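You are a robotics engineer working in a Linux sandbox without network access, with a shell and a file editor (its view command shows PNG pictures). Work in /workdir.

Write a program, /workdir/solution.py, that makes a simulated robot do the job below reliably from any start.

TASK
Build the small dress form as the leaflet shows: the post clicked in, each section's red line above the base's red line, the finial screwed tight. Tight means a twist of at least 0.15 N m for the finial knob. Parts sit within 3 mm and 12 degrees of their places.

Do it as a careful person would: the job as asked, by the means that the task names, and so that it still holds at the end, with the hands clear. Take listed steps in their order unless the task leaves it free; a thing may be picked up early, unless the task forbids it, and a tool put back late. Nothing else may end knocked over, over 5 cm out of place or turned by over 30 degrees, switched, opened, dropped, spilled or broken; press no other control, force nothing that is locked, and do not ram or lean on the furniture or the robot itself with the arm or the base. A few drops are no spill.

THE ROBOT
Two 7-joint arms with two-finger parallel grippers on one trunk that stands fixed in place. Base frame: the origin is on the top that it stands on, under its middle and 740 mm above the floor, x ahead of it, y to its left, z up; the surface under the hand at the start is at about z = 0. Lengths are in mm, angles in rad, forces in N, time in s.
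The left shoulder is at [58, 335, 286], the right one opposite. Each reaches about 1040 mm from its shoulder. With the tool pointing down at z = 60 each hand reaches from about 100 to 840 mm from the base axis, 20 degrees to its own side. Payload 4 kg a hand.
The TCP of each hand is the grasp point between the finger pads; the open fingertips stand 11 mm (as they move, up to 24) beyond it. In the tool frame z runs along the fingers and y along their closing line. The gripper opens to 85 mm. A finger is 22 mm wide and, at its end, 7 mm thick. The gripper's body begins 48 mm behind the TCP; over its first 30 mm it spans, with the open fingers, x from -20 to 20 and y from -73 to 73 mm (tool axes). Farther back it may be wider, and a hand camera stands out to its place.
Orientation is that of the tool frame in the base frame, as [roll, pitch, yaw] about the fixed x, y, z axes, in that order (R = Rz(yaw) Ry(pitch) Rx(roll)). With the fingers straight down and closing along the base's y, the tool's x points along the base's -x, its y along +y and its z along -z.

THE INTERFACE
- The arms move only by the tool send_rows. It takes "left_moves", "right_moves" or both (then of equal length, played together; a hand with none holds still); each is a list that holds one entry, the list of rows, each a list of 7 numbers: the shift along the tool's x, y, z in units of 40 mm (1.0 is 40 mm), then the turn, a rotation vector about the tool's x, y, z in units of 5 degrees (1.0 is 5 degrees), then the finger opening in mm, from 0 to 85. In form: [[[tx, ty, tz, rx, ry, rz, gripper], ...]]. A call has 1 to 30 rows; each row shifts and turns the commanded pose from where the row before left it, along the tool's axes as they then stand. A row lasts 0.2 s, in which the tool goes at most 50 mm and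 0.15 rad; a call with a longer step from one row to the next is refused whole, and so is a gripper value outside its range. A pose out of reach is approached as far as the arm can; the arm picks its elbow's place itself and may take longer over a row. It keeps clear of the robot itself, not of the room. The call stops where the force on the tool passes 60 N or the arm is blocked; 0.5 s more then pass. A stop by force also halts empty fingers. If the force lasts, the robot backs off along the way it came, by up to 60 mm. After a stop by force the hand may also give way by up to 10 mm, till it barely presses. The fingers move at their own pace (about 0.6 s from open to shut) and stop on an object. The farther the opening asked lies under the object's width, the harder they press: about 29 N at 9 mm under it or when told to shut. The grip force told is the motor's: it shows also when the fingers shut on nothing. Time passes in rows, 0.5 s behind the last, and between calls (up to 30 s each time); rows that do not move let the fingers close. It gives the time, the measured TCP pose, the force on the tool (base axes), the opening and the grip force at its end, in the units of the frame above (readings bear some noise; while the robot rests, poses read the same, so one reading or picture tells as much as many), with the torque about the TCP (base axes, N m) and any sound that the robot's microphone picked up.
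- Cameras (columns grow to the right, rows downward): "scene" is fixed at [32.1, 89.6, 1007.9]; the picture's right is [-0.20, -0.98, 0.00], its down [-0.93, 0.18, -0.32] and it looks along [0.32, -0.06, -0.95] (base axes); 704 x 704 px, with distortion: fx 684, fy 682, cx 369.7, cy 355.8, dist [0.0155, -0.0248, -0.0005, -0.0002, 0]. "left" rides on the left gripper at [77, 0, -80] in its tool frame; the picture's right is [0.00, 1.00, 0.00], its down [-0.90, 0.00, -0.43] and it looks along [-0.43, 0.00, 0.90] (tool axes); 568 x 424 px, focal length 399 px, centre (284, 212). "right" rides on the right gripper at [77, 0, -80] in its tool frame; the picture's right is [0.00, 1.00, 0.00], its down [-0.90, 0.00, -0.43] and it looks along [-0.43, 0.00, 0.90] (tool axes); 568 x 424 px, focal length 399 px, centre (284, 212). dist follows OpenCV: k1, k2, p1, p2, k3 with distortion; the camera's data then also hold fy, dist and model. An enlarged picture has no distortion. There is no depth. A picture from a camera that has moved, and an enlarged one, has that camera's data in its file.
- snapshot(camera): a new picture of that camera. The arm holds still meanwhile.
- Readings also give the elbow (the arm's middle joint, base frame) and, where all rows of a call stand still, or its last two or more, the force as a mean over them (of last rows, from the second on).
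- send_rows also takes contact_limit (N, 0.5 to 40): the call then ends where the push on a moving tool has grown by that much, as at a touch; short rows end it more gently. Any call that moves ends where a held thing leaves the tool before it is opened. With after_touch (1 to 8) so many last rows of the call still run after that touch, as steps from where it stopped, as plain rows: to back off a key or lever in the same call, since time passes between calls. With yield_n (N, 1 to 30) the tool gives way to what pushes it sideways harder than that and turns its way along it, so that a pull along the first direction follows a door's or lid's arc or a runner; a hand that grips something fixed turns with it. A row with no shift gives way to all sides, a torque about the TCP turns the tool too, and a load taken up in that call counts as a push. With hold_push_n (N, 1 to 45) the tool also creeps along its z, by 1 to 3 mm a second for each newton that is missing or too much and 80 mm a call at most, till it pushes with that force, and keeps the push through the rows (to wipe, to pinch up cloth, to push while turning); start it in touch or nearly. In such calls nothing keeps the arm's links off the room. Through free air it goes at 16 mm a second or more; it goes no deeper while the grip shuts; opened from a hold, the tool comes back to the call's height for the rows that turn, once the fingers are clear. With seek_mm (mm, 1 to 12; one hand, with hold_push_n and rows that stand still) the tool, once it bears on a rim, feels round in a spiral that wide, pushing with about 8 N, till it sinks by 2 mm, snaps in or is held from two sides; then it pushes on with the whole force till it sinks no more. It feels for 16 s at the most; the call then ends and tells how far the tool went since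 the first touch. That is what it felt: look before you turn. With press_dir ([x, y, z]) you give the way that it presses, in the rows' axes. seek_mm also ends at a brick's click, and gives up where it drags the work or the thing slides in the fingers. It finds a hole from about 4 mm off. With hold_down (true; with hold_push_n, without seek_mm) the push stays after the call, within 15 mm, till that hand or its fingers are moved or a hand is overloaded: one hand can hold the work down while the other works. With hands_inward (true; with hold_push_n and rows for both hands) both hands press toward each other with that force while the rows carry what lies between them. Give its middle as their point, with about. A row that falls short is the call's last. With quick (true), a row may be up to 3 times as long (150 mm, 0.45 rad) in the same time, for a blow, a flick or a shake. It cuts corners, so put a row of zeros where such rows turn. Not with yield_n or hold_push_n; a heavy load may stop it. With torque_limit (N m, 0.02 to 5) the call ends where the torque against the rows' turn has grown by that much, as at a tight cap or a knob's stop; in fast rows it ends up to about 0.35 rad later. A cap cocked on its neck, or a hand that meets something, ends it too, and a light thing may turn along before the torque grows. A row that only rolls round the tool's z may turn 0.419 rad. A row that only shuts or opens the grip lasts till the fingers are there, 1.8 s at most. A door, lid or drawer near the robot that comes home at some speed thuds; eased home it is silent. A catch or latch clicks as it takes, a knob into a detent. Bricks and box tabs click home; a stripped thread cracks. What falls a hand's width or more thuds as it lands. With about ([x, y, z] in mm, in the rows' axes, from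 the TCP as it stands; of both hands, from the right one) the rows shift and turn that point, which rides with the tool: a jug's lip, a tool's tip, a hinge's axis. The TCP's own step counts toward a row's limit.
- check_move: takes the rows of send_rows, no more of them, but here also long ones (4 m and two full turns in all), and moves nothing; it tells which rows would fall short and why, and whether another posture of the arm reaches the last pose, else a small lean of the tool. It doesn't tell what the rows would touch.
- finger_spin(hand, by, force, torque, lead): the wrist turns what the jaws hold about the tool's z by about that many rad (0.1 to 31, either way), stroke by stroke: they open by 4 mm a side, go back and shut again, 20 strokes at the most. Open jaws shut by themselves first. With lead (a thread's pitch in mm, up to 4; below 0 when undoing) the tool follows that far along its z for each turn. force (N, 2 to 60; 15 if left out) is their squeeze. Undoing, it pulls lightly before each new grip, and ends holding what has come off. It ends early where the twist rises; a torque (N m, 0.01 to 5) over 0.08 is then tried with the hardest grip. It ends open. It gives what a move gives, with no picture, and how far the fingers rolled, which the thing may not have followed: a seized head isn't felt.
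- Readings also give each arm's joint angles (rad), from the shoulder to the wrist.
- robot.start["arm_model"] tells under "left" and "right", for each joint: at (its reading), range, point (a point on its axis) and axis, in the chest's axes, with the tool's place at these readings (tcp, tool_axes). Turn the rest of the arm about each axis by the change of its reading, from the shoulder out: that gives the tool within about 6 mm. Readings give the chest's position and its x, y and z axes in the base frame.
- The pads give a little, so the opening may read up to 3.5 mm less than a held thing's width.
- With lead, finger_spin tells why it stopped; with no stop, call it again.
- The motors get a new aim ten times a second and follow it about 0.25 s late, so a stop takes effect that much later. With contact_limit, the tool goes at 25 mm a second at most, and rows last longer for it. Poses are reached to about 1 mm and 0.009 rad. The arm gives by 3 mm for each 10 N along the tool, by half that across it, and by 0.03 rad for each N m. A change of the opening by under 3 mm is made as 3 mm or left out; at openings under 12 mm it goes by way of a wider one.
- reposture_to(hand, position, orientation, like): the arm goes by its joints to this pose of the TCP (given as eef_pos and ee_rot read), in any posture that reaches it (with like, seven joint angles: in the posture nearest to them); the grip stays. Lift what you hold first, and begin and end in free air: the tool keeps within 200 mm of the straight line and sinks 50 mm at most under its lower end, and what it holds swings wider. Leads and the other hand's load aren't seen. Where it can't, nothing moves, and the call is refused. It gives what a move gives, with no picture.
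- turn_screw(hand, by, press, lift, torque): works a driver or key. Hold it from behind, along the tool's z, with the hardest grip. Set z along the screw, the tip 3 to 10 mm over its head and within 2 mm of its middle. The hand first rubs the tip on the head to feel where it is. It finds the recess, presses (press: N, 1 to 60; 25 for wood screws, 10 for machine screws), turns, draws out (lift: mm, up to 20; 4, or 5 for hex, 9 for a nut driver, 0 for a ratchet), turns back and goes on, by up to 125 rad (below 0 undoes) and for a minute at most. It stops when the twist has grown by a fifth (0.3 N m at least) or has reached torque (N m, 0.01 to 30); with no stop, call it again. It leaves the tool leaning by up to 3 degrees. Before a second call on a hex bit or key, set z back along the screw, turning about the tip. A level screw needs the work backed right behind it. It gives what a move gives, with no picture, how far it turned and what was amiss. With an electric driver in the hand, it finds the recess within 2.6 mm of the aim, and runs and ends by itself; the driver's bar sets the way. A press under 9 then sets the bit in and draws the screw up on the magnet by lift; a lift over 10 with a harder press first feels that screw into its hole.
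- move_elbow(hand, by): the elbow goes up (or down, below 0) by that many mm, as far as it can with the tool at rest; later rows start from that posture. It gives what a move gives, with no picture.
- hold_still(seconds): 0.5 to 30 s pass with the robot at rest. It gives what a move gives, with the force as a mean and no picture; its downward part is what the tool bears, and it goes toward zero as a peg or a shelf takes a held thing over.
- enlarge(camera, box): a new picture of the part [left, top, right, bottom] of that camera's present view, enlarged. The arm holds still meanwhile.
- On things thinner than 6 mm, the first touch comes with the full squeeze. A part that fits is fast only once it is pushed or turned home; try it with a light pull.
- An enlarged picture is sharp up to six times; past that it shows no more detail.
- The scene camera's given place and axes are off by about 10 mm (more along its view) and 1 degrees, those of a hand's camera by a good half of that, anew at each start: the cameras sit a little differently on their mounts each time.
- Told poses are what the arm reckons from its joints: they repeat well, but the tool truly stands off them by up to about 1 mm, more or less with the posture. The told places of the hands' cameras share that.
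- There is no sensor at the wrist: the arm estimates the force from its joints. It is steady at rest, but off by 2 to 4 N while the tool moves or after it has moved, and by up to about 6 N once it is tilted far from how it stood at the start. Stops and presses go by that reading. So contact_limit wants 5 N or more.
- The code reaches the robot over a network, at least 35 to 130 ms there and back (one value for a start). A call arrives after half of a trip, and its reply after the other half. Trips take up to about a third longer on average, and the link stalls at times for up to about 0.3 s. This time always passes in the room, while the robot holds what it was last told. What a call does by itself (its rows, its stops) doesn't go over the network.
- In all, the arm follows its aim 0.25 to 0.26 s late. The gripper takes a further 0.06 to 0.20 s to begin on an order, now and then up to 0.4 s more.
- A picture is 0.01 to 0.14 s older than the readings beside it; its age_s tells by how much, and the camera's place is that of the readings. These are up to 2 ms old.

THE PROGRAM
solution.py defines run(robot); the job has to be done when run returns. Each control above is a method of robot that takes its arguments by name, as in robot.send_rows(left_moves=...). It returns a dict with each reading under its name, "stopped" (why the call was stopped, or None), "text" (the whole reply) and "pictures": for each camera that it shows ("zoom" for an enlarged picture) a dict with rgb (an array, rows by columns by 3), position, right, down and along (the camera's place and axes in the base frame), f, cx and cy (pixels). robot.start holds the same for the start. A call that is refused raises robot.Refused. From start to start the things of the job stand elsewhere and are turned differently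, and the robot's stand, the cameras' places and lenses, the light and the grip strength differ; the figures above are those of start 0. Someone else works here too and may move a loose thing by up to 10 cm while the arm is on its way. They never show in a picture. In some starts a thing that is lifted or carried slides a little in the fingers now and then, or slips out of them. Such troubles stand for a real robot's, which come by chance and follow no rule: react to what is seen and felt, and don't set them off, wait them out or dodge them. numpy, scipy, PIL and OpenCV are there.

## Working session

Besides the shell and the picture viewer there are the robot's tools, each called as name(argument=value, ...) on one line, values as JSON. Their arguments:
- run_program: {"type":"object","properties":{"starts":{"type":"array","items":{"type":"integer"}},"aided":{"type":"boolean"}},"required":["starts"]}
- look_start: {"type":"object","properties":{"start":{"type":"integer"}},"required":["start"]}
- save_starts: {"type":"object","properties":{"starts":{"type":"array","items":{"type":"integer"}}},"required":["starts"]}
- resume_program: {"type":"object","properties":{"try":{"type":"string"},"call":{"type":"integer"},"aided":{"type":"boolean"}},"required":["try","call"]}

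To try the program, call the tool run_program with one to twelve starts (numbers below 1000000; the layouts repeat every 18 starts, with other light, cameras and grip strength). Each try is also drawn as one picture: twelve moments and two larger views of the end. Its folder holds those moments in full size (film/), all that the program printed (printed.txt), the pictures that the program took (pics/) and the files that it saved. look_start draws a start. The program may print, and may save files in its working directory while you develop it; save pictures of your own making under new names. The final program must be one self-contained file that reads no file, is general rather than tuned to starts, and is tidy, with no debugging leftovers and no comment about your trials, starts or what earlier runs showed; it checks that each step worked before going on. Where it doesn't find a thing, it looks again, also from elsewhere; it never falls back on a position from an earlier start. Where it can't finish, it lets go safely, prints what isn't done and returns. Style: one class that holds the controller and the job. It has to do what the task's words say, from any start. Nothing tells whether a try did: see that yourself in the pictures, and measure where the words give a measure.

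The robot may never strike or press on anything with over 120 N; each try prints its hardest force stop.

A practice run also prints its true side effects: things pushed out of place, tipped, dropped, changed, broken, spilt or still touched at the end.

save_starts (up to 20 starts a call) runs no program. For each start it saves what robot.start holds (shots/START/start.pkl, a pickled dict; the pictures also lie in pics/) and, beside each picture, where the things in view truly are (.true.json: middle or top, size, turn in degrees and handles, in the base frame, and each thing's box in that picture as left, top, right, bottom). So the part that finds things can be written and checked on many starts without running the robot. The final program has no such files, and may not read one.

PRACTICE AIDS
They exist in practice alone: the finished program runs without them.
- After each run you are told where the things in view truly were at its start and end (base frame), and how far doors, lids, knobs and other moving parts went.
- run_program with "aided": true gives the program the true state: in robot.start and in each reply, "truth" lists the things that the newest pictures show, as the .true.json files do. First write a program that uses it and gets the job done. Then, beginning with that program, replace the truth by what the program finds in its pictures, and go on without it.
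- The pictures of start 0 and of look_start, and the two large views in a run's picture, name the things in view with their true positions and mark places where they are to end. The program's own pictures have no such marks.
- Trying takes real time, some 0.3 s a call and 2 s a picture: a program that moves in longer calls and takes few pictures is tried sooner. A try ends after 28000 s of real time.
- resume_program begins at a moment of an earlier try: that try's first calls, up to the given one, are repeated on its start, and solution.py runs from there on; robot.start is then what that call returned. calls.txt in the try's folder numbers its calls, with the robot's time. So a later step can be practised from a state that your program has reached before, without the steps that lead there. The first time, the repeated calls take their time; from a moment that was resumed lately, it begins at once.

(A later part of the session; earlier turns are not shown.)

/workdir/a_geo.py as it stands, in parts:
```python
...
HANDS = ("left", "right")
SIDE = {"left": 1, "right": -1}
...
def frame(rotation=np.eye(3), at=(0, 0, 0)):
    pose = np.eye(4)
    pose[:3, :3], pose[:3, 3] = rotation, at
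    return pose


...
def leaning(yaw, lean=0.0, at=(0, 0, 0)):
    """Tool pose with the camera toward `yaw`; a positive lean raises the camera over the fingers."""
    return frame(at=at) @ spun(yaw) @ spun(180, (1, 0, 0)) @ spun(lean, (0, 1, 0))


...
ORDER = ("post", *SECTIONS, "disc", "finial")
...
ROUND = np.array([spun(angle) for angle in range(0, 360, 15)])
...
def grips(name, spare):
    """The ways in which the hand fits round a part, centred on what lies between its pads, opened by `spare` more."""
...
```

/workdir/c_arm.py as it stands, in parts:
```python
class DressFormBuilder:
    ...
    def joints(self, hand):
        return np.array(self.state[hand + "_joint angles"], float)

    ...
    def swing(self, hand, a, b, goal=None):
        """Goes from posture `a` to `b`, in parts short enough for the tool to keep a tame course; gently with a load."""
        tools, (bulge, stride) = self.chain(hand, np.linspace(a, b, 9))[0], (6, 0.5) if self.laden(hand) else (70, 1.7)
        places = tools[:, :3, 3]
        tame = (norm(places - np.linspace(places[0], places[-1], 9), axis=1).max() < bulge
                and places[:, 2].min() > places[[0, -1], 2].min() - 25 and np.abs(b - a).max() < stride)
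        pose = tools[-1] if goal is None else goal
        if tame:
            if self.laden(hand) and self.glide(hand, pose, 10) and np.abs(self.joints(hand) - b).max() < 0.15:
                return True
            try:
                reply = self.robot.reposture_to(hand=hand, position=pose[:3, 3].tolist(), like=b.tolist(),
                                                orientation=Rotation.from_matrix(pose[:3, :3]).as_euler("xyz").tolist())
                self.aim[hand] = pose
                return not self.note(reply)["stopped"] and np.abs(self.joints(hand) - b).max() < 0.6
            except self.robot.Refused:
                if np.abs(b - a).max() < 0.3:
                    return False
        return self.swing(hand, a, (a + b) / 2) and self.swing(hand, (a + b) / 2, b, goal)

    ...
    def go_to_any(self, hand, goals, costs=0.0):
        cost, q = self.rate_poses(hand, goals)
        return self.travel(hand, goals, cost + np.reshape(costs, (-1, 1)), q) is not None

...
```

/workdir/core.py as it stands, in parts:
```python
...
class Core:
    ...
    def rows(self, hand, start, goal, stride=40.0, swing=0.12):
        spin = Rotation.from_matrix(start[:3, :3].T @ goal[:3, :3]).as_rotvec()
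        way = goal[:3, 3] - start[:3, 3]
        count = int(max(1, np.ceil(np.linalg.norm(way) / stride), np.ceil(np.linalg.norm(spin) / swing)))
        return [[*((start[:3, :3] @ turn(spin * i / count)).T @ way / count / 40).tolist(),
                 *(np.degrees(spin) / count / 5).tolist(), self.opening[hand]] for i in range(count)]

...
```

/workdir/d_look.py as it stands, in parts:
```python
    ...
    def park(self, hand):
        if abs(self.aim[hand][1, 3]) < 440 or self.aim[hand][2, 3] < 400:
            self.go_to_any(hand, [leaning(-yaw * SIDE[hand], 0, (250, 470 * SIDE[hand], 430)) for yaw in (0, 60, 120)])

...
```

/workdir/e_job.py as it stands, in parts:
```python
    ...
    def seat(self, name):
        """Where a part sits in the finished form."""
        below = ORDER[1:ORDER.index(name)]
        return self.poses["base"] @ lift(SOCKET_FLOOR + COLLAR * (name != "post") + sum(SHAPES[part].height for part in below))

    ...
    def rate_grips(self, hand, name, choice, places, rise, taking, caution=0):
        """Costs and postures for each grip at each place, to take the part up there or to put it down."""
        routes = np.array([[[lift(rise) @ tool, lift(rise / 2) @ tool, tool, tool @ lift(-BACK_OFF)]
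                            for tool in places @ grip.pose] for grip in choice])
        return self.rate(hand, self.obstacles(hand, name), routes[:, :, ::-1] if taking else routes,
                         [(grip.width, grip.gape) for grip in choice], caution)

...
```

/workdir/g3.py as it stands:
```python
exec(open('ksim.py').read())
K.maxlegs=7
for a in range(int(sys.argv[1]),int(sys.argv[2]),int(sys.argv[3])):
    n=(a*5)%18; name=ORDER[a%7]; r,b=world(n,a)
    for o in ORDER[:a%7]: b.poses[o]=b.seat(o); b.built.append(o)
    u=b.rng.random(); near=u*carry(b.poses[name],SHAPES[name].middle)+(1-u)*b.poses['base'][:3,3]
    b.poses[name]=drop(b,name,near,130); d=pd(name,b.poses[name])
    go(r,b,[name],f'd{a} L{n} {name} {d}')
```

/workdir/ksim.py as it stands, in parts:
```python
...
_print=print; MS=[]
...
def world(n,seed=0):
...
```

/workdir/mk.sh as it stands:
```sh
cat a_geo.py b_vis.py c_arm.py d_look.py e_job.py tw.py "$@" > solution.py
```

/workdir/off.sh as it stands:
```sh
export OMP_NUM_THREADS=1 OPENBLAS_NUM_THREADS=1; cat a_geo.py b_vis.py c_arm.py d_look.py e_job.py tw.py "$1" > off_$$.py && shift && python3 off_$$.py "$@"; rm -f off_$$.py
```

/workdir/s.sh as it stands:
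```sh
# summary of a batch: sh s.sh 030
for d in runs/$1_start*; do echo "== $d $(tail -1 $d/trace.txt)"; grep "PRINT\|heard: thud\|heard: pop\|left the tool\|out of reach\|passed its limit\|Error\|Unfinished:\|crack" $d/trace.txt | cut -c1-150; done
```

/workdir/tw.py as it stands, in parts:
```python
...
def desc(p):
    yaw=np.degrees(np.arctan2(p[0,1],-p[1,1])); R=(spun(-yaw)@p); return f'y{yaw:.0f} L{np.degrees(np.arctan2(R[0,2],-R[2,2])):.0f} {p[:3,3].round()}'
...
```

resume_program(try="042_start51", call=786)

```text
start 51: the program ran to its end; ended at 2744 s after 273 calls; force stops 0; side effects: none; picture: runs/043_start51/film.png
truly, at the start (base frame, mm): dress form base middle [342.0, -41.0, 14.0], turned -89.0 degrees; hip section middle [175.0, 272.0, 29.0], turned 133.0 degrees; waist section middle [400.0, 167.0, 32.0], turned 79.0 degrees; bust section middle [168.0, 161.0, 26.0], turned -17.0 degrees; shoulder section middle [373.0, 314.0, 33.0], turned 141.0 degrees; neck disc middle [206.0, -159.0, 14.0], turned 171.0 degrees; form post middle [320.0, -301.0, 27.0], turned -5.0 degrees; finial knob middle [200.0, -361.0, 22.0], turned -37.0 degrees; dress form leaflet middle [558.0, -51.0, 133.0], turned -93.0 degrees; torso parts board middle [300.0, 222.0, 5.0], turned -90.0 degrees; blue sample shorts middle [299.0, 493.0, 31.0], its own corners (two of the hem, then the upper outer ends) [[258.0, 453.0, 1.0], [385.0, 481.0, 2.0], [349.0, 530.0, 2.0], [214.0, 540.0, 1.0]], the middle of its top edge [303.0, 601.0, 4.0], 23% lying open; post parts board middle [275.0, -296.0, 14.0], turned -95.0 degrees
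truly, at the end (base frame, mm): dress form base middle [342.0, -41.0, 14.0], turned -89.0 degrees; hip section middle [343.0, -41.0, 77.0], turned -90.0 degrees; waist section middle [342.0, -41.0, 122.0], turned -87.0 degrees; bust section middle [339.0, -41.0, 165.0], turned -90.0 degrees; shoulder section middle [341.0, -42.0, 210.0], turned -91.0 degrees; neck disc middle [342.0, -42.0, 239.0], turned -164.0 degrees; finial knob middle [342.0, -41.0, 261.0], turned 91.0 degrees; torso parts board middle [300.0, 222.0, 5.0], turned -90.0 degrees
```

```bash
cd /workdir; grep -v "\->\|steer\|^\[.*survey\|slid\|approach" runs/043_start51/trace.txt | cut -c1-150 | head -80; cat v/o1.txt v/o2.txt | cut -c1-330
```

```text
[0 t0] shove finial
    jaws 0 0.0 22.8
cpu 4.840452436
[7 t1882] install finial
[7 t1882] recover finial
    fit 0 recover base 2 0.70 [-1.38  1.34 -0.25 -0.01 -0.01 -0.1 ] [342.7 -40.2  13.8] tilt 0.0 yaw -88.5
[20 t1915] locate finial
[22 t1921] search ['finial'] [ 195. -311.   43.]
    rec finial 3 0.85 [ 147.6 -247.2   11.9] tilt 93.1 yaw -110.0
  plan right y0 L-45 [13.  0. 30.] w 26.7 45 [ 204. -244.   26.] tilt 0.0 yaw 90.0
[35 t1944] take right finial . . 60
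    jaws 0 26.9 28.2
    fit 3 check_hold finial 1 0.96 [ 0.32  0.11 -0.41  0.79  0.76 -0.  ] [ 146.4 -246.    72.8] tilt 92.3 yaw -10.6
[52 t1988] bring . 60
    carry len 62 chord 60 z [84. 99.] max 99 joints 4.6
    fit 4 check_hold finial 1 0.93 [-0.02  0.1  -0.5   0.85  0.47 -0.  ] [ 204.6 -244.6   85.9] tilt 1.0 yaw -0.0
[63 t2011] set_down .
     ! 65 2016.8 send_rows ['stopped in row 10 (right hand): contact']
     ! 67 2020.0 send_rows ['stopped in row 8 (right hand): contact']
    release [ 204.  -244.     9.7] [0.6, -0.7, 0.1]
  plan left y0 L0 [ 0.  0. 28.] w 26.7 45 None
[71 t2028] take left finial . . 30.19999999999999
    jaws 0 26.9 27.5
    fit 7 check_hold finial 1 0.93 [-0.51 -0.05  0.35  0.32 -0.16  0.  ] [ 204.8 -243.3   84.9] tilt 0.5 yaw -74.7
[88 t2075] bring . 30.19999999999999 .
    carry len 656 chord 321 z [ 95. 302.] max 307 joints 10.8
    way left 12 10 4 4.5
     ! 89 2085.2 send_rows ['stopped in row 22 (left hand): the held thing left the tool; the commanded pose is now the measured one']
PRINT finial: it slipped out of the fingers; trying again
[89 t2085] recover finial
    fit 8 recover base 2 0.76 [ 1.23 -1.73  1.22 -0.01  0.    0.06] [341.  -41.5  15.2] tilt 0.0 yaw -88.4
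[98 t2104] locate finial
    fit 9 locate finial 2 0.24 [ -0.21   1.58   5.17 -10.97   1.2    0.01] [342.9 -41.3 265.9] tilt 11.0 yaw -88.5
    fit 11 locate finial 2 0.25 [  0.52   0.77   0.88 -10.74   1.68   0.  ] [342.1 -42.  266.6] tilt 10.9 yaw -88.6
[106 t2124] search ['finial'] [ 195. -118.  106.]
    rec finial 3 0.79 [ 180.9 -146.7   16. ] tilt 0.8 yaw 33.7
  plan left y0 L0 [ 0.  0. 28.] w 26.7 45 None
[123 t2166] take left finial . . 30.19999999999999
    way left 12 0 5 0.3
    jaws 0 26.9 27.6
PRINT finial: it slipped out of the fingers; trying again
[141 t2220] recover finial
    way left 12 10 5 0.6
    fit 15 recover base 2 0.64 [-0.62 -0.05  1.25 -0.01 -0.    0.02] [340.9 -40.9  15.2] tilt 0.0 yaw -88.4
[152 t2243] locate finial
    fit 16 locate finial 2 0.27 [-0.92 -2.02 -1.39 -0.85  9.04  0.06] [338.9 -40.3 259.4] tilt 9.1 yaw -88.4
    fit 18 locate finial 2 0.29 [ 1.46 -3.6   3.32 -5.35 -2.83  0.  ] [337.5 -42.3 269.1] tilt 6.1 yaw -88.3
[160 t2264] search ['finial'] [ 180. -141.   51.]
    way right 12 3 6 0.3
    rec finial 3 0.84 [196.6 -41.2  13.5] tilt 79.4 yaw -3.3
  plan left y0 L45 [-13.   0.  30.] w 26.7 45 [204. -20.  17.] tilt 0.0 yaw -120.0
[180 t2307] take left finial . . 60
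    way left 3 1 5 1.0
    jaws 0 26.9 27.8
    fit 22 check_hold finial 1 0.95 [ 0.02 -0.13  1.29 -0.43 -3.14 -0.01] [195.2 -39.7  73. ] tilt 77.2 yaw -112.8
[200 t2368] bring . 60
    carry len 166 chord 42 z [87. 90.] max 127 joints 9.3
    fit 23 check_hold finial 1 0.96 [ 0.17  0.08  1.3   0.92 -1.98  0.  ] [203.3 -21.4  78.9] tilt 2.4 yaw -135.1
[211 t2390] set_down .
     ! 213 2395.9 send_rows ['stopped in row 12 (left hand): contact']
     ! 215 2398.9 send_rows ['stopped in row 6 (left hand): contact']
    release [204.  -20.   -1.8] [0.3, -1.4, 4.5]
  plan right y0 L0 [ 0.  0. 28.] w 26.7 45 None
[219 t2408] take right finial . . 30.19999999999999
    jaws 0 26.4 27.8
    fit 26 check_hold finial 1 0.93 [ 0.15  0.18  1.21  0.39 -0.08 -0.  ] [206.5 -19.8  77.7] tilt 0.4 yaw 59.6
[236 t2460] bring . 30.19999999999999 .
    carry len 320 chord 254 z [ 88. 302.] max 309 joints 5.7
[243 t2477] line_up .
    fit 27 line_up post 2 0.88 [ 0.97  0.61  1.05 -0.    0.    0.  ] [341.6 -41.8 133.1] tilt 0.0 yaw -88.4
    fit 29 hold_in finial 2 0.67 [-0.31  0.16  2.04  0.36  1.39 -0.  ] [340.7 -41.1 293. ] tilt 1.4 yaw 76.6
[254 t2507] screw
     ! 255 2510.1 send_rows ['stopped in row 13 (right hand): contact']
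     ! 257 2513.4 send_rows ['stopped in row 10 (right hand): contact']
[257 t2513] spin right 25 0.21
     ! 258 2584.6 finger_spin ['fingers rolled: 16.93', 'strokes: 6']
[258 t2585] spin right 25 0.21
     ! 259 2647.3 finger_spin ['fingers rolled: 12.566', 'strokes: 5']
[259 t2647] spin right 25 0.21
     ! 260 2701.8 finger_spin ['fingers rolled: 8.762', 'strokes: 5', 'stopped: the twist at the wrist rose to the torque asked for']
d20 L10 finial [ 397.3 -240.1   26. ] tilt 180.0 yaw -51.4 ok legs 3 calls 102 path 69 short 0 cpu 122 []
d68 L16 disc [ 428.8 -183.4   16. ] tilt 90.0 yaw -96.6 ok legs 1 calls 120 path 145 short 0 cpu 126 ['shove [61. 35.  0.] cpu 11', 'disc: no hand can grip it where it lies', 'shove [-35. -61.   0.] cpu 8', 'disc: no hand can grip it where it lies', 'shove [  0. -70.   0.] cpu 10', 'disc: no hand can grip it where it lies']
d67 L11 shoulder [568.4 288.1  18.9] tilt 104.0 yaw 147.9 ok legs 2 calls 76 path 52 short 0 cpu 20 []
d70 L8 post [190.6 -38.5  11.3] tilt 92.0 yaw -103.7 ok legs 1 calls 74 path 75 short 0 cpu 54 ['shove [61. 35.  0.] cpu 10', 'post: no hand can grip it where it lies']
d81 L9 shoulder [434.1 125.3  27.9] tilt 104.0 yaw -89.3 ok legs 2 calls 85 path 62 short 0 cpu 18 []
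d82 L14 disc [ 168.5 -434.5   16. ] tilt 90.0 yaw -75.8 ok legs 1 calls 132 path 144 short 0 cpu 126 ['shove [61. 35.  0.] cpu 4', 'disc: no hand can grip it where it lies', 'shove [ 0. 70.  0.] cpu 5', 'disc: no hand can grip it where it lies', 'shove [ 0. 70.  0.] cpu 5', 'disc: no hand can grip it where it lies', 'shove [-35.
d19 L5 disc [ 89.6 -46.7  16. ] tilt 90.0 yaw -17.8 FAIL disc: no hand can grip it where it lies legs 0 calls 81 path 133 short 0 cpu 156 ['shove None cpu 5', 'disc: no hand can grip it where it lies', 'shove None cpu 5', 'disc: no hand can grip it where it lies', 'shove None cpu 5', 'disc: no hand can grip it where it lies', 's
d7 L17 post [ 277.4 -129.7   11.3] tilt 92.0 yaw -119.0 ok legs 1 calls 71 path 77 short 0 cpu 55 ['shove [61. 35.  0.] cpu 9', 'post: no hand can grip it where it lies']
```

```bash
cd /workdir && sed -i 's/self.glide(hand, pose, 10) and np.abs/self.glide(hand, pose, 20) and np.abs/' c_arm.py && cat > g6.py <<'EOF'
exec(open('ksim.py').read())
r,b=world(5,0)
for o in ORDER[:6]: b.poses[o]=b.seat(o); b.built.append(o)
for h in HANDS: b.park(h)
_print('base',b.poses['base'][:2,3])
g=grips('finial',18)[0]; ys=np.arange(-750,751,50)
_print('     '+''.join(f'{y//10:4d}' for y in ys))
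for x in range(650,-100,-50):
    P=np.array([frame(at=(x,y,9))@ROUND[k] for y in ys for k in range(0,24,3)])
    c=[b.rate_grips(h,'finial',[g],P,60,True)[0][0].min(1).reshape(len(ys),-1).min(1) for h in HANDS]
    _print(f'{x:4d} '+''.join('   '+'.LRB'[int(np.isfinite(l))+2*int(np.isfinite(r_))] for l,r_ in zip(*c)))
EOF
sh off.sh g6.py
```

```text
base [198. -42.]
      -75 -70 -65 -60 -55 -50 -45 -40 -35 -30 -25 -20 -15 -10  -5   0   5  10  15  20  25  30  35  40  45  50  55  60  65  70  75
 650    .   .   .   .   .   .   .   .   .   .   .   .   .   .   .   .   .   .   .   .   .   .   .   .   .   .   .   .   .   .   .
 600    .   .   .   .   .   .   .   .   .   .   .   .   .   .   .   .   .   .   .   .   .   .   .   .   .   .   .   .   .   .   .
 550    .   .   .   .   .   .   .   .   .   .   .   .   .   .   .   .   .   .   .   .   .   .   .   .   .   .   .   .   .   .   .
 500    .   R   R   R   R   R   R   R   R   R   .   .   .   .   .   .   .   .   .   .   L   L   L   L   L   L   L   L   L   L   L
 450    .   R   R   R   R   R   R   R   R   R   .   .   .   .   .   .   .   .   .   B   B   L   L   L   L   L   L   L   L   L   L
 400    .   R   R   R   R   R   R   R   R   B   B   B   B   B   B   B   B   B   B   B   B   B   L   L   L   L   L   L   L   L   L
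 350    .   R   R   R   R   R   R   R   R   B   B   B   B   B   B   B   B   B   B   B   B   B   L   L   .   .   .   L   L   L   L
 300    .   R   R   R   R   R   R   R   L   L   B   B   B   B   B   B   B   B   B   B   B   R   R   .   .   .   .   L   L   L   L
 250    .   R   R   R   R   R   .   .   L   L   L   L   B   .   .   .   B   B   B   R   R   R   R   .   .   .   .   .   L   L   L
 200    .   R   R   R   R   .   .   .   L   L   L   L   L   .   .   .   B   B   R   R   R   R   R   .   .   .   .   .   L   L   L
 150    .   R   R   R   .   .   .   .   .   .   L   L   L   .   .   .   B   B   R   R   R   .   .   .   .   .   .   L   L   L   L
 100    .   R   R   R   .   .   .   .   .   .   .   L   L   L   .   .   B   R   R   R   .   .   .   .   .   .   .   L   L   L   L
  50    .   R   R   R   .   .   .   .   .   .   .   .   L   L   .   .   .   R   R   R   .   .   .   .   .   .   .   L   L   L   L
   0    .   R   R   R   .   .   .   .   .   .   .   L   L   L   .   .   .   R   R   R   .   .   .   .   .   .   .   L   L   L   L
 -50    .   R   R   R   R   .   .   .   .   .   .   L   L   B   .   .   .   B   R   R   .   .   .   .   .   .   L   L   L   L   L
```

```bash
cd /workdir && cat > g6.py <<'EOF'
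exec(open('ksim.py').read())
r,b=world(6,0)
for o in ORDER[:5]: b.poses[o]=b.seat(o); b.built.append(o)
del b.poses['finial']
ys=np.arange(-600,1,50); xs=range(350,-100,-50); G=grips('disc',9)
maps=[]
for pk in eval(sys.argv[1]):
    for h in HANDS: b.go_to_any(h,[leaning(-yaw*SIDE[h],pk[3],(pk[0],pk[1]*SIDE[h],pk[2])) for yaw in (0,60,120)])
    _print(pk,desc(b.aim['right']),b.joints('right')); rows=[]
    for x in xs:
        P=np.array([frame(at=(x,y,9))@ROUND[k] for y in ys for k in range(0,24,3)])
        c=[b.rate_grips(h,'disc',G,P,60,True)[0].min(2).reshape(len(G),len(ys),-1).min(2) for h in HANDS]
        rows.append(f'{x:4d} '+' '.join(('.LRB' if np.isfinite([l[0],r_[0]]).any() else '.lrb')[int(np.isfinite(l).any())+2*int(np.isfinite(r_).any())] for l,r_ in zip(c[0].T,c[1].T)))
    maps.append(rows)
for l in zip(*maps): _print('   '.join(l))
EOF
(sh off.sh g6.py "[(250,470,430,0),(250,470,620,0)]" > v/o1.txt 2>&1 &); sh off.sh g6.py "[(400,480,560,0),(100,500,700,60)]"; sleep 15; cat v/o1.txt
```

```text
(400, 480, 560, 0) y180 L0 [450. -99. 298.] [ 0.18  0.41 -0.53  1.43  0.2   1.36  2.42]
(100, 500, 700, 60) y0 L60 [ 100. -500.  700.] [-0.06 -0.73  0.71  1.08 -0.25  1.84  0.65]
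 350 b B B B B B B B B B B B .    350 b B B B B B B B B B B B .
 300 b B B B B B B B B B B B b    300 b B B B B B B B B B B B b
 250 b B B b b B B B B B B B B    250 b B B b b B B B B B B B B
 200 b B b b b b b b B B B B B    200 b B b b b B B B B B B B B
 150 r r b b b b b b B B B B B    150 r r b b b b b B B B B B B
 100 . b b r r . . b B B B B b    100 . b b r r . . b B B B B b
  50 . b b r r . . b B B B l .     50 . b b r r . . b B B B l .
   0 r b b b r . b b B B B . .      0 r b b b r . b b B B B . .
 -50 r B b b b b B B B B B b .    -50 r R b b b b b b B B B b .
(250, 470, 430, 0) y60 L0 [ 250. -470.  430.] [-0.5  -0.19  0.1   1.63  0.02  1.7   1.65]
(250, 470, 620, 0) y60 L0 [ 250. -470.  430.] [-0.5  -0.19  0.1   1.63  0.02  1.7   1.65]
 350 b B B B B B B B B B B B .    350 b B B B B B B B B B B B .
 300 b B B B B B B B B B B B b    300 b B B B B B B B B B B B b
 250 b B B b b B B B B B B B B    250 b B B b b B B B B B B B B
 200 b B b b b B B B B B B B B    200 b B b b b B B B B B B B B
 150 r r b b b b b B B B B B B    150 r r b b b b b B B B B B B
 100 . b b r r . . b B B B B b    100 . b b r r . . b B B B B b
  50 . b b r r . . b B B B l .     50 . b b r r . . b B B B l .
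   0 r b b b r . b b B B B . .      0 r b b b r . b b B B B . .
 -50 r B b b b b b b B B B b .    -50 r B b b b b b b B B B b .
```

```bash
cd /workdir && sh mk.sh e8.py && (sh off.sh g3.py 200 330 1 > v/o1.txt 2>&1 &)
```

```text
(no output)
```

run_program(starts=[55,56,58,59,60,62,63,64,65,66,67,68])

```text
start 55: the program ran to its end; ended at 1640 s after 654 calls; force stops 0; side effects: none; picture: runs/044_start55/film.png
truly, at the start (base frame, mm): dress form base middle [320.0, -50.0, 14.0], turned -94.0 degrees; hip section middle [194.0, 261.0, 32.0], turned 128.0 degrees; waist section middle [453.0, 209.0, 23.0], turned -98.0 degrees; bust section middle [191.0, 141.0, 30.0], turned -112.0 degrees; shoulder section middle [393.0, 322.0, 30.0], turned 122.0 degrees; neck disc middle [304.0, -376.0, 14.0], turned -88.0 degrees; form post middle [360.0, -335.0, 27.0], turned 0.0 degrees; finial knob middle [240.0, -379.0, 22.0], turned 68.0 degrees; dress form leaflet middle [542.0, -107.0, 133.0], turned -91.0 degrees; torso parts board middle [276.0, 195.0, 5.0], turned -85.0 degrees; post parts board middle [315.0, -335.0, 14.0], turned -90.0 degrees; blue sample shorts middle [299.0, 493.0, 31.0], its own corners (two of the hem, then the upper outer ends) [[258.0, 453.0, 1.0], [385.0, 481.0, 2.0], [349.0, 530.0, 2.0], [214.0, 540.0, 1.0]], the middle of its top edge [303.0, 601.0, 4.0], 23% lying open
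truly, at the end (base frame, mm): dress form base middle [320.0, -50.0, 14.0], turned -94.0 degrees; hip section middle [321.0, -50.0, 77.0], turned -97.0 degrees; waist section middle [320.0, -50.0, 122.0], turned -97.0 degrees; bust section middle [318.0, -49.0, 165.0], turned -97.0 degrees; shoulder section middle [320.0, -49.0, 210.0], turned -97.0 degrees; neck disc middle [320.0, -49.0, 239.0], turned -160.0 degrees; finial knob middle [320.0, -50.0, 261.0], turned -132.0 degrees; blue sample shorts middle [299.0, 493.0, 31.0], its own corners (two of the hem, then the upper outer ends) [[258.0, 453.0, 1.0], [385.0, 481.0, 2.0], [349.0, 530.0, 2.0], [214.0, 540.0, 1.0]], the middle of its top edge [303.0, 601.0, 4.0], 23% lying open

start 56: the program ran to its end; ended at 1431 s after 569 calls; force stops 0; side effects: none; picture: runs/044_start56/film.png
truly, at the start (base frame, mm): dress form base middle [392.0, -39.0, 14.0], turned 100.0 degrees; hip section middle [232.0, 346.0, 32.0], turned 146.0 degrees; waist section middle [444.0, 200.0, 32.0], turned 62.0 degrees; bust section middle [242.0, 214.0, 30.0], turned -137.0 degrees; shoulder section middle [417.0, 325.0, 33.0], turned -112.0 degrees; neck disc middle [309.0, -418.0, 14.0], turned 29.0 degrees; form post middle [403.0, -295.0, 27.0], turned 6.0 degrees; finial knob middle [272.0, -297.0, 22.0], turned -18.0 degrees; dress form leaflet middle [618.0, -54.0, 133.0], turned -89.0 degrees; torso parts board middle [344.0, 221.0, 5.0], turned -86.0 degrees; post parts board middle [358.0, -300.0, 14.0], turned -84.0 degrees; blue sample shorts middle [349.0, 493.0, 31.0], its own corners (two of the hem, then the upper outer ends) [[308.0, 453.0, 1.0], [435.0, 481.0, 2.0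], [399.0, 530.0, 2.0], [264.0, 540.0, 1.0]], the middle of its top edge [353.0, 601.0, 4.0], 23% lying open
truly, at the end (base frame, mm): dress form base middle [392.0, -39.0, 14.0], turned 100.0 degrees; hip section middle [390.0, -38.0, 77.0], turned 97.0 degrees; waist section middle [391.0, -38.0, 122.0], turned 97.0 degrees; bust section middle [394.0, -38.0, 165.0], turned 96.0 degrees; shoulder section middle [392.0, -38.0, 210.0], turned 97.0 degrees; neck disc middle [392.0, -39.0, 239.0], turned -28.0 degrees; form post middle [392.0, -39.0, 132.0], turned 98.0 degrees; finial knob middle [392.0, -39.0, 261.0], turned -36.0 degrees; blue sample shorts middle [349.0, 493.0, 31.0], its own corners (two of the hem, then the upper outer ends) [[308.0, 453.0, 1.0], [435.0, 481.0, 2.0], [399.0, 530.0, 2.0], [264.0, 540.0, 1.0]], the middle of its top edge [353.0, 601.0, 4.0], 23% lying open

start 58: the program ran to its end; ended at 2166 s after 905 calls; force stops 0; side effects: none; picture: runs/044_start58/film.png
truly, at the start (base frame, mm): dress form base middle [356.0, -33.0, 14.0], turned -102.0 degrees; hip section middle [203.0, 288.0, 32.0], turned 80.0 degrees; waist section middle [369.0, 165.0, 32.0], turned -99.0 degrees; bust section middle [194.0, 169.0, 29.0], turned -178.0 degrees; shoulder section middle [402.0, 292.0, 33.0], turned -7.0 degrees; neck disc middle [218.0, -180.0, 14.0], turned -25.0 degrees; form post middle [321.0, -329.0, 27.0], turned -10.0 degrees; finial knob middle [452.0, -384.0, 14.0], turned 23.0 degrees; dress form leaflet middle [568.0, -55.0, 133.0], turned -89.0 degrees; torso parts board middle [307.0, 227.0, 5.0], turned -84.0 degrees; post parts board middle [277.0, -321.0, 14.0], turned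 -100.0 degrees; blue sample shorts middle [299.0, 493.0, 31.0], its own corners (two of the hem, then the upper outer ends) [[258.0, 453.0, 1.0], [385.0, 481.0, 2.0], [349.0, 530.0, 2.0], [214.0, 540.0, 1.0]], the middle of its top edge [303.0, 601.0, 4.0], 23% lying open
truly, at the end (base frame, mm): dress form base middle [359.0, -41.0, 14.0], turned -99.0 degrees; hip section middle [361.0, -41.0, 77.0], turned -105.0 degrees; waist section middle [359.0, -41.0, 122.0], turned -105.0 degrees; bust section middle [357.0, -40.0, 165.0], turned -104.0 degrees; shoulder section middle [359.0, -41.0, 210.0], turned -106.0 degrees; neck disc middle [360.0, -41.0, 239.0], turned 75.0 degrees; form post middle [359.0, -41.0, 132.0], turned 78.0 degrees; finial knob middle [359.0, -41.0, 261.0], turned 88.0 degrees; blue sample shorts middle [299.0, 493.0, 31.0], its own corners (two of the hem, then the upper outer ends) [[258.0, 453.0, 1.0], [385.0, 481.0, 2.0], [349.0, 530.0, 2.0], [214.0, 540.0, 1.0]], the middle of its top edge [303.0, 601.0, 4.0], 23% lying open

start 59: the program ran to its end; ended at 1670 s after 702 calls; force stops 0; side effects: none; picture: runs/044_start59/film.png
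truly, at the start (base frame, mm): dress form base middle [198.0, -42.0, 14.0], turned -164.0 degrees; hip section middle [228.0, 337.0, 32.0], turned 61.0 degrees; waist section middle [289.0, 147.0, 32.0], turned -50.0 degrees; bust section middle [182.0, 150.0, 30.0], turned 75.0 degrees; shoulder section middle [376.0, 286.0, 31.0], turned -153.0 degrees; neck disc middle [170.0, -382.0, 11.0], turned 93.0 degrees; form post middle [328.0, -333.0, 27.0], turned -6.0 degrees; finial knob middle [198.0, -320.0, 22.0], turned 26.0 degrees; dress form leaflet middle [518.0, -34.0, 133.0], turned -90.0 degrees; torso parts board middle [252.0, 210.0, 5.0], turned -90.0 degrees; post parts board middle [283.0, -329.0, 14.0], turned -96.0 degrees
truly, at the end (base frame, mm): dress form base middle [339.0, -22.0, 14.0], turned 124.0 degrees; hip section middle [337.0, -22.0, 77.0], turned 120.0 degrees; waist section middle [339.0, -22.0, 122.0], turned 120.0 degrees; bust section middle [342.0, -21.0, 165.0], turned 121.0 degrees; shoulder section middle [340.0, -22.0, 210.0], turned 121.0 degrees; neck disc middle [340.0, -22.0, 239.0], turned 169.0 degrees; finial knob middle [339.0, -22.0, 261.0], turned -99.0 degrees; blue sample shorts middle [250.0, 493.0, 31.0], its own corners (two of the hem, then the upper outer ends) [[208.0, 453.0, 1.0], [335.0, 481.0, 2.0], [300.0, 530.0, 2.0], [164.0, 540.0, 1.0]], the middle of its top edge [253.0, 601.0, 4.0], 23% lying open; post parts board middle [284.0, -329.0, 14.0], turned -96.0 degrees

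start 60: the program ran to its end; ended at 1636 s after 677 calls; force stops 0; side effects: none; picture: runs/044_start60/film.png
truly, at the start (base frame, mm): dress form base middle [370.0, 59.0, 14.0], turned -98.0 degrees; hip section middle [304.0, 314.0, 32.0], turned -101.0 degrees; waist section middle [402.0, 251.0, 32.0], turned 24.0 degrees; bust section middle [210.0, 267.0, 26.0], turned -114.0 degrees; shoulder section middle [462.0, 372.0, 31.0], turned 4.0 degrees; neck disc middle [452.0, -65.0, 12.0], turned -66.0 degrees; form post middle [411.0, -199.0, 27.0], turned 9.0 degrees; torso parts board middle [340.0, 298.0, 5.0], turned -90.0 degrees; dress form leaflet middle [609.0, 70.0, 133.0], turned -87.0 degrees; post parts board middle [366.0, -206.0, 14.0], turned -81.0 degrees; blue sample shorts middle [349.0, 593.0, 31.0], its own corners (two of the hem, then the upper outer ends) [[308.0, 553.0, 1.0], [435.0, 581.0, 2.0], [399.0, 630.0, 2.0], [264.0, 640.0, 1.0]], the middle of its top edge [353.0, 701.0, 4.0], 23% lying open
truly, at the end (base frame, mm): dress form base middle [394.0, 40.0, 14.0], turned -85.0 degrees; hip section middle [396.0, 40.0, 77.0], turned -87.0 degrees; waist section middle [394.0, 40.0, 122.0], turned -90.0 degrees; bust section middle [392.0, 41.0, 165.0], turned -89.0 degrees; shoulder section middle [394.0, 40.0, 210.0], turned -90.0 degrees; neck disc middle [394.0, 40.0, 239.0], turned -13.0 degrees; form post middle [394.0, 40.0, 132.0], turned 92.0 degrees; finial knob middle [394.0, 40.0, 261.0], turned 111.0 degrees; blue sample shorts middle [349.0, 593.0, 31.0], its own corners (two of the hem, then the upper outer ends) [[308.0, 553.0, 1.0], [435.0, 581.0, 2.0], [399.0, 630.0, 2.0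], [264.0, 640.0, 1.0]], the middle of its top edge [353.0, 701.0, 4.0], 23% lying open

start 62: the program ran to its end; ended at 2107 s after 895 calls; force stops 0; side effects: none; picture: runs/044_start62/film.png
truly, at the start (base frame, mm): dress form base middle [215.0, 55.0, 14.0], turned 165.0 degrees; hip section middle [187.0, 439.0, 32.0], turned -38.0 degrees; waist section middle [332.0, 260.0, 32.0], turned 20.0 degrees; bust section middle [200.0, 261.0, 30.0], turned -29.0 degrees; shoulder section middle [410.0, 388.0, 24.0], turned 141.0 degrees; neck disc middle [218.0, -160.0, 14.0], turned -104.0 degrees; form post middle [297.0, -190.0, 27.0], turned 0.0 degrees; finial knob middle [158.0, -173.0, 22.0], turned -118.0 degrees; dress form leaflet middle [514.0, 76.0, 133.0], turned -89.0 degrees; blue sample shorts middle [250.0, 593.0, 31.0], its own corners (two of the hem, then the upper outer ends) [[208.0, 553.0, 1.0], [335.0, 581.0, 2.0], [300.0, 630.0, 2.0], [164.0, 640.0, 1.0]], the middle of its top edge [253.0, 701.0, 4.0], 23% lying open; torso parts board middle [256.0, 329.0, 5.0], turned -94.0 degrees; post parts board middle [252.0, -190.0, 14.0], turned -90.0 degrees
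truly, at the end (base frame, mm): dress form base middle [215.0, 55.0, 14.0], turned 165.0 degrees; hip section middle [214.0, 54.0, 77.0], turned 165.0 degrees; waist section middle [215.0, 54.0, 122.0], turned 163.0 degrees; bust section middle [216.0, 57.0, 165.0], turned 163.0 degrees; shoulder section middle [215.0, 55.0, 210.0], turned 166.0 degrees; neck disc middle [215.0, 54.0, 239.0], turned -107.0 degrees; form post middle [215.0, 55.0, 132.0], turned -17.0 degrees; finial knob middle [215.0, 55.0, 261.0], turned -10.0 degrees; blue sample shorts middle [250.0, 593.0, 31.0], its own corners (two of the hem, then the upper outer ends) [[208.0, 553.0, 1.0], [335.0, 581.0, 2.0], [300.0, 630.0, 2.0], [164.0, 640.0, 1.0]], the middle of its top edge [253.0, 701.0, 4.0], 23% lying open; torso parts board middle [256.0, 329.0, 5.0], turned -93.0 degrees

start 63: the program ran to its end; ended at 1434 s after 567 calls; force stops 0; side effects: none; picture: runs/044_start63/film.png
truly, at the start (base frame, mm): dress form base middle [317.0, -36.0, 14.0], turned 66.0 degrees; hip section middle [298.0, 323.0, 32.0], turned 49.0 degrees; waist section middle [455.0, 166.0, 32.0], turned -75.0 degrees; bust section middle [259.0, 199.0, 29.0], turned 172.0 degrees; shoulder section middle [516.0, 298.0, 29.0], turned 83.0 degrees; neck disc middle [284.0, -214.0, 14.0], turned -65.0 degrees; form post middle [425.0, -297.0, 27.0], turned 1.0 degrees; finial knob middle [349.0, -391.0, 22.0], turned 94.0 degrees; torso parts board middle [380.0, 218.0, 5.0], turned -94.0 degrees; dress form leaflet middle [612.0, -40.0, 133.0], turned -90.0 degrees; post parts board middle [380.0, -298.0, 14.0], turned -89.0 degrees; blue sample shorts middle [350.0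, 493.0, 31.0], its own corners (two of the hem, then the upper outer ends) [[308.0, 453.0, 1.0], [435.0, 481.0, 2.0], [400.0, 530.0, 2.0], [264.0, 540.0, 1.0]], the middle of its top edge [353.0, 601.0, 4.0], 23% lying open
truly, at the end (base frame, mm): dress form base middle [317.0, -36.0, 14.0], turned 66.0 degrees; hip section middle [316.0, -35.0, 77.0], turned 63.0 degrees; waist section middle [317.0, -36.0, 122.0], turned 63.0 degrees; bust section middle [320.0, -37.0, 165.0], turned 64.0 degrees; shoulder section middle [317.0, -36.0, 210.0], turned 64.0 degrees; neck disc middle [317.0, -36.0, 239.0], turned 33.0 degrees; finial knob middle [317.0, -36.0, 261.0], turned 125.0 degrees; blue sample shorts middle [350.0, 493.0, 31.0], its own corners (two of the hem, then the upper outer ends) [[308.0, 453.0, 1.0], [435.0, 481.0, 2.0], [400.0, 530.0, 2.0], [264.0, 540.0, 1.0]], the middle of its top edge [353.0, 601.0, 4.0], 23% lying open

start 64: the program ran to its end; ended at 1953 s after 807 calls; force stops 0; side effects: none; picture: runs/044_start64/film.png
truly, at the start (base frame, mm): dress form base middle [405.0, -90.0, 14.0], turned -94.0 degrees; hip section middle [237.0, 234.0, 32.0], turned 40.0 degrees; waist section middle [403.0, 173.0, 32.0], turned 5.0 degrees; bust section middle [252.0, 144.0, 30.0], turned -171.0 degrees; shoulder section middle [441.0, 278.0, 33.0], turned -178.0 degrees; neck disc middle [259.0, -249.0, 14.0], turned -21.0 degrees; form post middle [385.0, -370.0, 27.0], turned -3.0 degrees; finial knob middle [566.0, -430.0, 14.0], turned -13.0 degrees; dress form leaflet middle [607.0, -59.0, 133.0], turned -89.0 degrees; torso parts board middle [346.0, 191.0, 5.0], turned -84.0 degrees; post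 parts board middle [340.0, -368.0, 14.0], turned -93.0 degrees; blue sample shorts middle [349.0, 443.0, 31.0], its own corners (two of the hem, then the upper outer ends) [[308.0, 403.0, 1.0], [435.0, 431.0, 2.0], [400.0, 480.0, 2.0], [264.0, 490.0, 1.0]], the middle of its top edge [353.0, 551.0, 4.0], 23% lying open
truly, at the end (base frame, mm): dress form base middle [406.0, -90.0, 14.0], turned -93.0 degrees; hip section middle [407.0, -90.0, 77.0], turned -93.0 degrees; waist section middle [406.0, -91.0, 122.0], turned -96.0 degrees; bust section middle [403.0, -91.0, 165.0], turned -95.0 degrees; shoulder section middle [406.0, -91.0, 210.0], turned -97.0 degrees; neck disc middle [406.0, -90.0, 239.0], turned -152.0 degrees; finial knob middle [406.0, -90.0, 261.0], turned -90.0 degrees; blue sample shorts middle [349.0, 443.0, 31.0], its own corners (two of the hem, then the upper outer ends) [[308.0, 403.0, 1.0], [435.0, 431.0, 2.0], [400.0, 480.0, 2.0], [264.0, 490.0, 1.0]], the middle of its top edge [353.0, 551.0, 4.0], 23% lying open; post parts board middle [340.0, -368.0, 14.0], turned -93.0 degrees

start 65: the program ran to its end; ended at 1502 s after 612 calls; force stops 0; side effects: none; picture: runs/044_start65/film.png
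truly, at the start (base frame, mm): dress form base middle [351.0, -42.0, 14.0], turned -11.0 degrees; hip section middle [254.0, 334.0, 32.0], turned -136.0 degrees; waist section middle [302.0, 178.0, 32.0], turned -135.0 degrees; bust section middle [197.0, 178.0, 27.0], turned 80.0 degrees; shoulder section middle [458.0, 262.0, 30.0], turned -105.0 degrees; neck disc middle [219.0, -388.0, 14.0], turned 72.0 degrees; form post middle [330.0, -331.0, 27.0], turned -19.0 degrees; finial knob middle [235.0, -248.0, 22.0], turned 58.0 degrees; dress form leaflet middle [562.0, -40.0, 133.0], turned -90.0 degrees; torso parts board middle [324.0, 219.0, 5.0], turned -97.0 degrees; post parts board middle [287.0, -316.0, 14.0], turned -109.0 degrees; blue sample shorts middle [300.0, 493.0, 31.0], its own corners (two of the hem, then the upper outer ends) [[258.0, 453.0, 1.0], [385.0, 481.0, 2.0], [350.0, 530.0, 2.0], [214.0, 540.0, 1.0]], the middle of its top edge [303.0, 601.0, 4.0], 23% lying open
truly, at the end (base frame, mm): hip section middle [352.0, -41.0, 77.0], turned -14.0 degrees; waist section middle [351.0, -42.0, 122.0], turned -14.0 degrees; bust section middle [351.0, -44.0, 165.0], turned -14.0 degrees; shoulder section middle [351.0, -43.0, 210.0], turned -14.0 degrees; neck disc middle [352.0, -42.0, 239.0], turned 128.0 degrees; finial knob middle [351.0, -42.0, 261.0], turned 80.0 degrees; blue sample shorts middle [300.0, 493.0, 31.0], its own corners (two of the hem, then the upper outer ends) [[258.0, 453.0, 1.0], [385.0, 481.0, 2.0], [350.0, 530.0, 2.0], [214.0, 540.0, 1.0]], the middle of its top edge [303.0, 601.0, 4.0], 23% lying open

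start 66: the program ran to its end; ended at 1683 s after 711 calls; force stops 0; side effects: none; picture: runs/044_start66/film.png
truly, at the start (base frame, mm): dress form base middle [310.0, -34.0, 14.0], turned 12.0 degrees; hip section middle [197.0, 297.0, 32.0], turned 5.0 degrees; waist section middle [373.0, 175.0, 32.0], turned 178.0 degrees; bust section middle [323.0, 313.0, 30.0], turned 74.0 degrees; shoulder section middle [436.0, 305.0, 30.0], turned 33.0 degrees; neck disc middle [271.0, -417.0, 14.0], turned 112.0 degrees; form post middle [326.0, -314.0, 27.0], turned -2.0 degrees; finial knob middle [221.0, -202.0, 22.0], turned -95.0 degrees; dress form leaflet middle [550.0, -42.0, 133.0], turned -87.0 degrees; post parts board middle [281.0, -313.0, 14.0], turned -92.0 degrees; torso parts board middle [302.0, 210.0, 5.0], turned -90.0 degrees; blue sample shorts middle [299.0, 493.0, 31.0], its own corners (two of the hem, then the upper outer ends) [[258.0, 453.0, 1.0], [385.0, 481.0, 2.0], [349.0, 530.0, 2.0], [214.0, 540.0, 1.0]], the middle of its top edge [303.0, 601.0, 4.0], 23% lying open
truly, at the end (base frame, mm): dress form base middle [310.0, -34.0, 14.0], turned 12.0 degrees; hip section middle [310.0, -33.0, 77.0], turned 8.0 degrees; waist section middle [310.0, -35.0, 122.0], turned 11.0 degrees; bust section middle [311.0, -37.0, 165.0], turned 9.0 degrees; shoulder section middle [311.0, -34.0, 210.0], turned 9.0 degrees; neck disc middle [311.0, -35.0, 239.0], turned 81.0 degrees; form post middle [310.0, -34.0, 132.0], turned -171.0 degrees; finial knob middle [310.0, -34.0, 261.0], turned 9.0 degrees; blue sample shorts middle [299.0, 493.0, 31.0], its own corners (two of the hem, then the upper outer ends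) [[258.0, 453.0, 1.0], [385.0, 481.0, 2.0], [349.0, 530.0, 2.0], [214.0, 540.0, 1.0]], the middle of its top edge [303.0, 601.0, 4.0], 23% lying open

start 67: the program ran to its end; ended at 1539 s after 643 calls; force stops 0; side effects: none; picture: runs/044_start67/film.png
truly, at the start (base frame, mm): dress form base middle [255.0, 12.0, 14.0], turned -104.0 degrees; hip section middle [256.0, 220.0, 32.0], turned 70.0 degrees; waist section middle [351.0, 213.0, 32.0], turned 172.0 degrees; bust section middle [124.0, 204.0, 27.0], turned 66.0 degrees; shoulder section middle [338.0, 383.0, 33.0], turned -143.0 degrees; neck disc middle [163.0, -277.0, 14.0], turned -153.0 degrees; form post middle [293.0, -249.0, 27.0], turned -3.0 degrees; finial knob middle [342.0, -205.0, 22.0], turned -68.0 degrees; dress form leaflet middle [504.0, -69.0, 133.0], turned -89.0 degrees; post parts board middle [248.0, -246.0, 14.0], turned -93.0 degrees; torso parts board middle [252.0, 260.0, 5.0], turned -90.0 degrees; blue sample shorts middle [249.0, 543.0, 31.0], its own corners (two of the hem, then the upper outer ends) [[208.0, 503.0, 1.0], [335.0, 531.0, 2.0], [299.0, 580.0, 2.0], [164.0, 590.0, 1.0]], the middle of its top edge [253.0, 651.0, 4.0], 23% lying open
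truly, at the end (base frame, mm): dress form base middle [255.0, 12.0, 14.0], turned -104.0 degrees; hip section middle [256.0, 12.0, 77.0], turned -106.0 degrees; waist section middle [255.0, 12.0, 122.0], turned -104.0 degrees; bust section middle [252.0, 12.0, 165.0], turned -106.0 degrees; shoulder section middle [254.0, 12.0, 210.0], turned -107.0 degrees; neck disc middle [255.0, 12.0, 239.0], turned -120.0 degrees; finial knob middle [255.0, 12.0, 261.0], turned -18.0 degrees; blue sample shorts middle [249.0, 543.0, 31.0], its own corners (two of the hem, then the upper outer ends) [[208.0, 503.0, 1.0], [335.0, 531.0, 2.0], [299.0, 580.0, 2.0], [164.0, 590.0, 1.0]], the middle of its top edge [253.0, 651.0, 4.0], 23% lying open

start 68: the program ran to its end; ended at 1648 s after 658 calls; force stops 0; side effects: none; picture: runs/044_start68/film.png
truly, at the start (base frame, mm): dress form base middle [353.0, -133.0, 14.0], turned -17.0 degrees; hip section middle [427.0, 158.0, 32.0], turned 17.0 degrees; waist section middle [269.0, 115.0, 32.0], turned -170.0 degrees; bust section middle [319.0, 210.0, 30.0], turned 166.0 degrees; shoulder section middle [459.0, 252.0, 32.0], turned -173.0 degrees; neck disc middle [248.0, -347.0, 14.0], turned 108.0 degrees; form post middle [390.0, -387.0, 27.0], turned 3.0 degrees; finial knob middle [259.0, -474.0, 22.0], turned 165.0 degrees; torso parts board middle [340.0, 128.0, 5.0], turned -92.0 degrees; dress form leaflet middle [605.0, -136.0, 133.0], turned -90.0 degrees; post parts board middle [345.0, -389.0, 14.0], turned -87.0 degrees; blue sample shorts middle [349.0, 393.0, 31.0], its own corners (two of the hem, then the upper outer ends) [[308.0, 353.0, 1.0], [435.0, 381.0, 2.0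], [400.0, 430.0, 2.0], [264.0, 440.0, 1.0]], the middle of its top edge [353.0, 501.0, 4.0], 23% lying open
truly, at the end (base frame, mm): dress form base middle [353.0, -133.0, 14.0], turned -17.0 degrees; hip section middle [353.0, -132.0, 77.0], turned -19.0 degrees; waist section middle [353.0, -134.0, 122.0], turned -20.0 degrees; bust section middle [353.0, -136.0, 165.0], turned -18.0 degrees; shoulder section middle [354.0, -134.0, 210.0], turned -15.0 degrees; neck disc middle [353.0, -133.0, 239.0], turned 40.0 degrees; finial knob middle [353.0, -133.0, 261.0], turned 174.0 degrees; blue sample shorts middle [349.0, 393.0, 31.0], its own corners (two of the hem, then the upper outer ends) [[308.0, 353.0, 1.0], [435.0, 381.0, 2.0], [400.0, 430.0, 2.0], [264.0, 440.0, 1.0]], the middle of its top edge [353.0, 501.0, 4.0], 23% lying open; post parts board middle [344.0, -390.0, 14.0], turned -87.0 degrees
```

```bash
cd /workdir; mkdir -p bak44 && cp a_geo.py b_vis.py c_arm.py d_look.py e_job.py bak44/; sh s.sh 044; grep -c "torque asked" runs/044*/trace.txt | tr '\n' ' '; wc -l < v/o1.txt; grep -v "\[\]$" v/o1.txt | cut -c1-260
```

```text
== runs/044_start55 END calls 654 t 1639.9 cpu 266 ['post', 'hip', 'waist', 'bust', 'shoulder', 'disc', 'finial']
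PRINT hip: it is no longer where it was; trying again
PRINT bust: it is out of reach; trying again
PRINT The dress form is built.
== runs/044_start56 END calls 569 t 1430.7 cpu 213 ['post', 'hip', 'waist', 'bust', 'shoulder', 'disc', 'finial']
PRINT The dress form is built.
== runs/044_start58 END calls 905 t 2165.9 cpu 329 ['post', 'hip', 'waist', 'bust', 'shoulder', 'disc', 'finial']
     ! 182 413.2 send_rows ["right hand out of reach, approached as far as the arm can: row 1, 2, 3 (row 1: the arm would meet the robot's body; short
     ! 199 452.2 send_rows ["right hand out of reach, approached as far as the arm can: row 1 (row 1: the arm would meet the robot's body; short by 0.
     ! 200 453.0 send_rows ["right hand out of reach, approached as far as the arm can: row 1 (row 1: the arm would meet the robot's body; short by 0.
     ! 218 510.4 send_rows ["right hand out of reach, approached as far as the arm can: row 1, 2, 3 (row 1: the arm would meet the robot's body; short
PRINT post: it does not go into its place; trying again
PRINT post: it is not seen on the form; trying again
PRINT The dress form is built.
== runs/044_start59 END calls 702 t 1670.5 cpu 274 ['post', 'hip', 'waist', 'bust', 'shoulder', 'disc', 'finial']
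PRINT post: it is not seen on the form; trying again
     ! 217 444.1 send_rows ["right hand out of reach, approached as far as the arm can: row 3 (row 3: the arm would meet the robot's body; short by 3.
PRINT The dress form is built.
== runs/044_start60 END calls 677 t 1636.4 cpu 280 ['post', 'hip', 'waist', 'bust', 'shoulder', 'disc', 'finial']
PRINT post: it is not seen on the form; trying again
     ! 261 551.6 send_rows ['stopped in row 5 (left hand): the held thing left the tool; the commanded pose is now the measured one']
PRINT waist: it slipped out of the fingers; trying again
PRINT The dress form is built.
== runs/044_start62 END calls 895 t 2106.6 cpu 338 ['post', 'hip', 'waist', 'bust', 'shoulder', 'disc', 'finial']
PRINT post: the way on is barred; trying again
PRINT post: the way on is barred; trying again
PRINT post: it is no longer where it was; trying again
PRINT waist: it is no longer where it was; trying again
PRINT The dress form is built.
== runs/044_start63 END calls 567 t 1434.0 cpu 214 ['post', 'hip', 'waist', 'bust', 'shoulder', 'disc', 'finial']
PRINT The dress form is built.
== runs/044_start64 END calls 807 t 1952.7 cpu 349 ['post', 'hip', 'waist', 'bust', 'shoulder', 'disc', 'finial']
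     ! 451 975.6 send_rows ['heard: thud', 'stopped in row 5 (left hand): the held thing left the tool; the commanded pose is now the measured one']
PRINT shoulder: it slipped out of the fingers; trying again
     ! 628 1355.8 send_rows ['stopped in row 10 (right hand): the held thing left the tool; the commanded pose is now the measured one']
PRINT finial: it slipped out of the fingers; trying again
PRINT The dress form is built.
== runs/044_start65 END calls 612 t 1502.3 cpu 223 ['post', 'hip', 'waist', 'bust', 'shoulder', 'disc', 'finial']
PRINT The dress form is built.
== runs/044_start66 END calls 711 t 1682.5 cpu 276 ['post', 'hip', 'waist', 'bust', 'shoulder', 'disc', 'finial']
PRINT waist: the way on is barred; trying again
PRINT The dress form is built.
== runs/044_start67 END calls 643 t 1538.5 cpu 238 ['post', 'hip', 'waist', 'bust', 'shoulder', 'disc', 'finial']
     ! 331 677.8 send_rows ['heard: thud', 'stopped in row 5 (right hand): the held thing left the tool; the commanded pose is now the measured one']
PRINT bust: it slipped out of the fingers; trying again
PRINT The dress form is built.
== runs/044_start68 END calls 658 t 1648.3 cpu 247 ['post', 'hip', 'waist', 'bust', 'shoulder', 'disc', 'finial']
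PRINT The dress form is built.
runs/044_start55/trace.txt:2 runs/044_start56/trace.txt:2 runs/044_start58/trace.txt:1 runs/044_start59/trace.txt:2 runs/044_start60/trace.txt:1 runs/044_start62/trace.txt:2 runs/044_start63/trace.txt:2 runs/044_start64/trace.txt:2 runs/044_start65/trace.txt:1 runs/044_start66/trace.txt:2 runs/044_start67/trace.txt:2 runs/044_start68/trace.txt:2 51
d201 L15 disc [ 172.6 -200.8   16. ] tilt 90.0 yaw 37.1 ok legs 1 calls 64 path 56 short 0 cpu 34 ['shove [-61.  35.   0.] cpu 3', 'disc: no hand can grip it where it lies']
```

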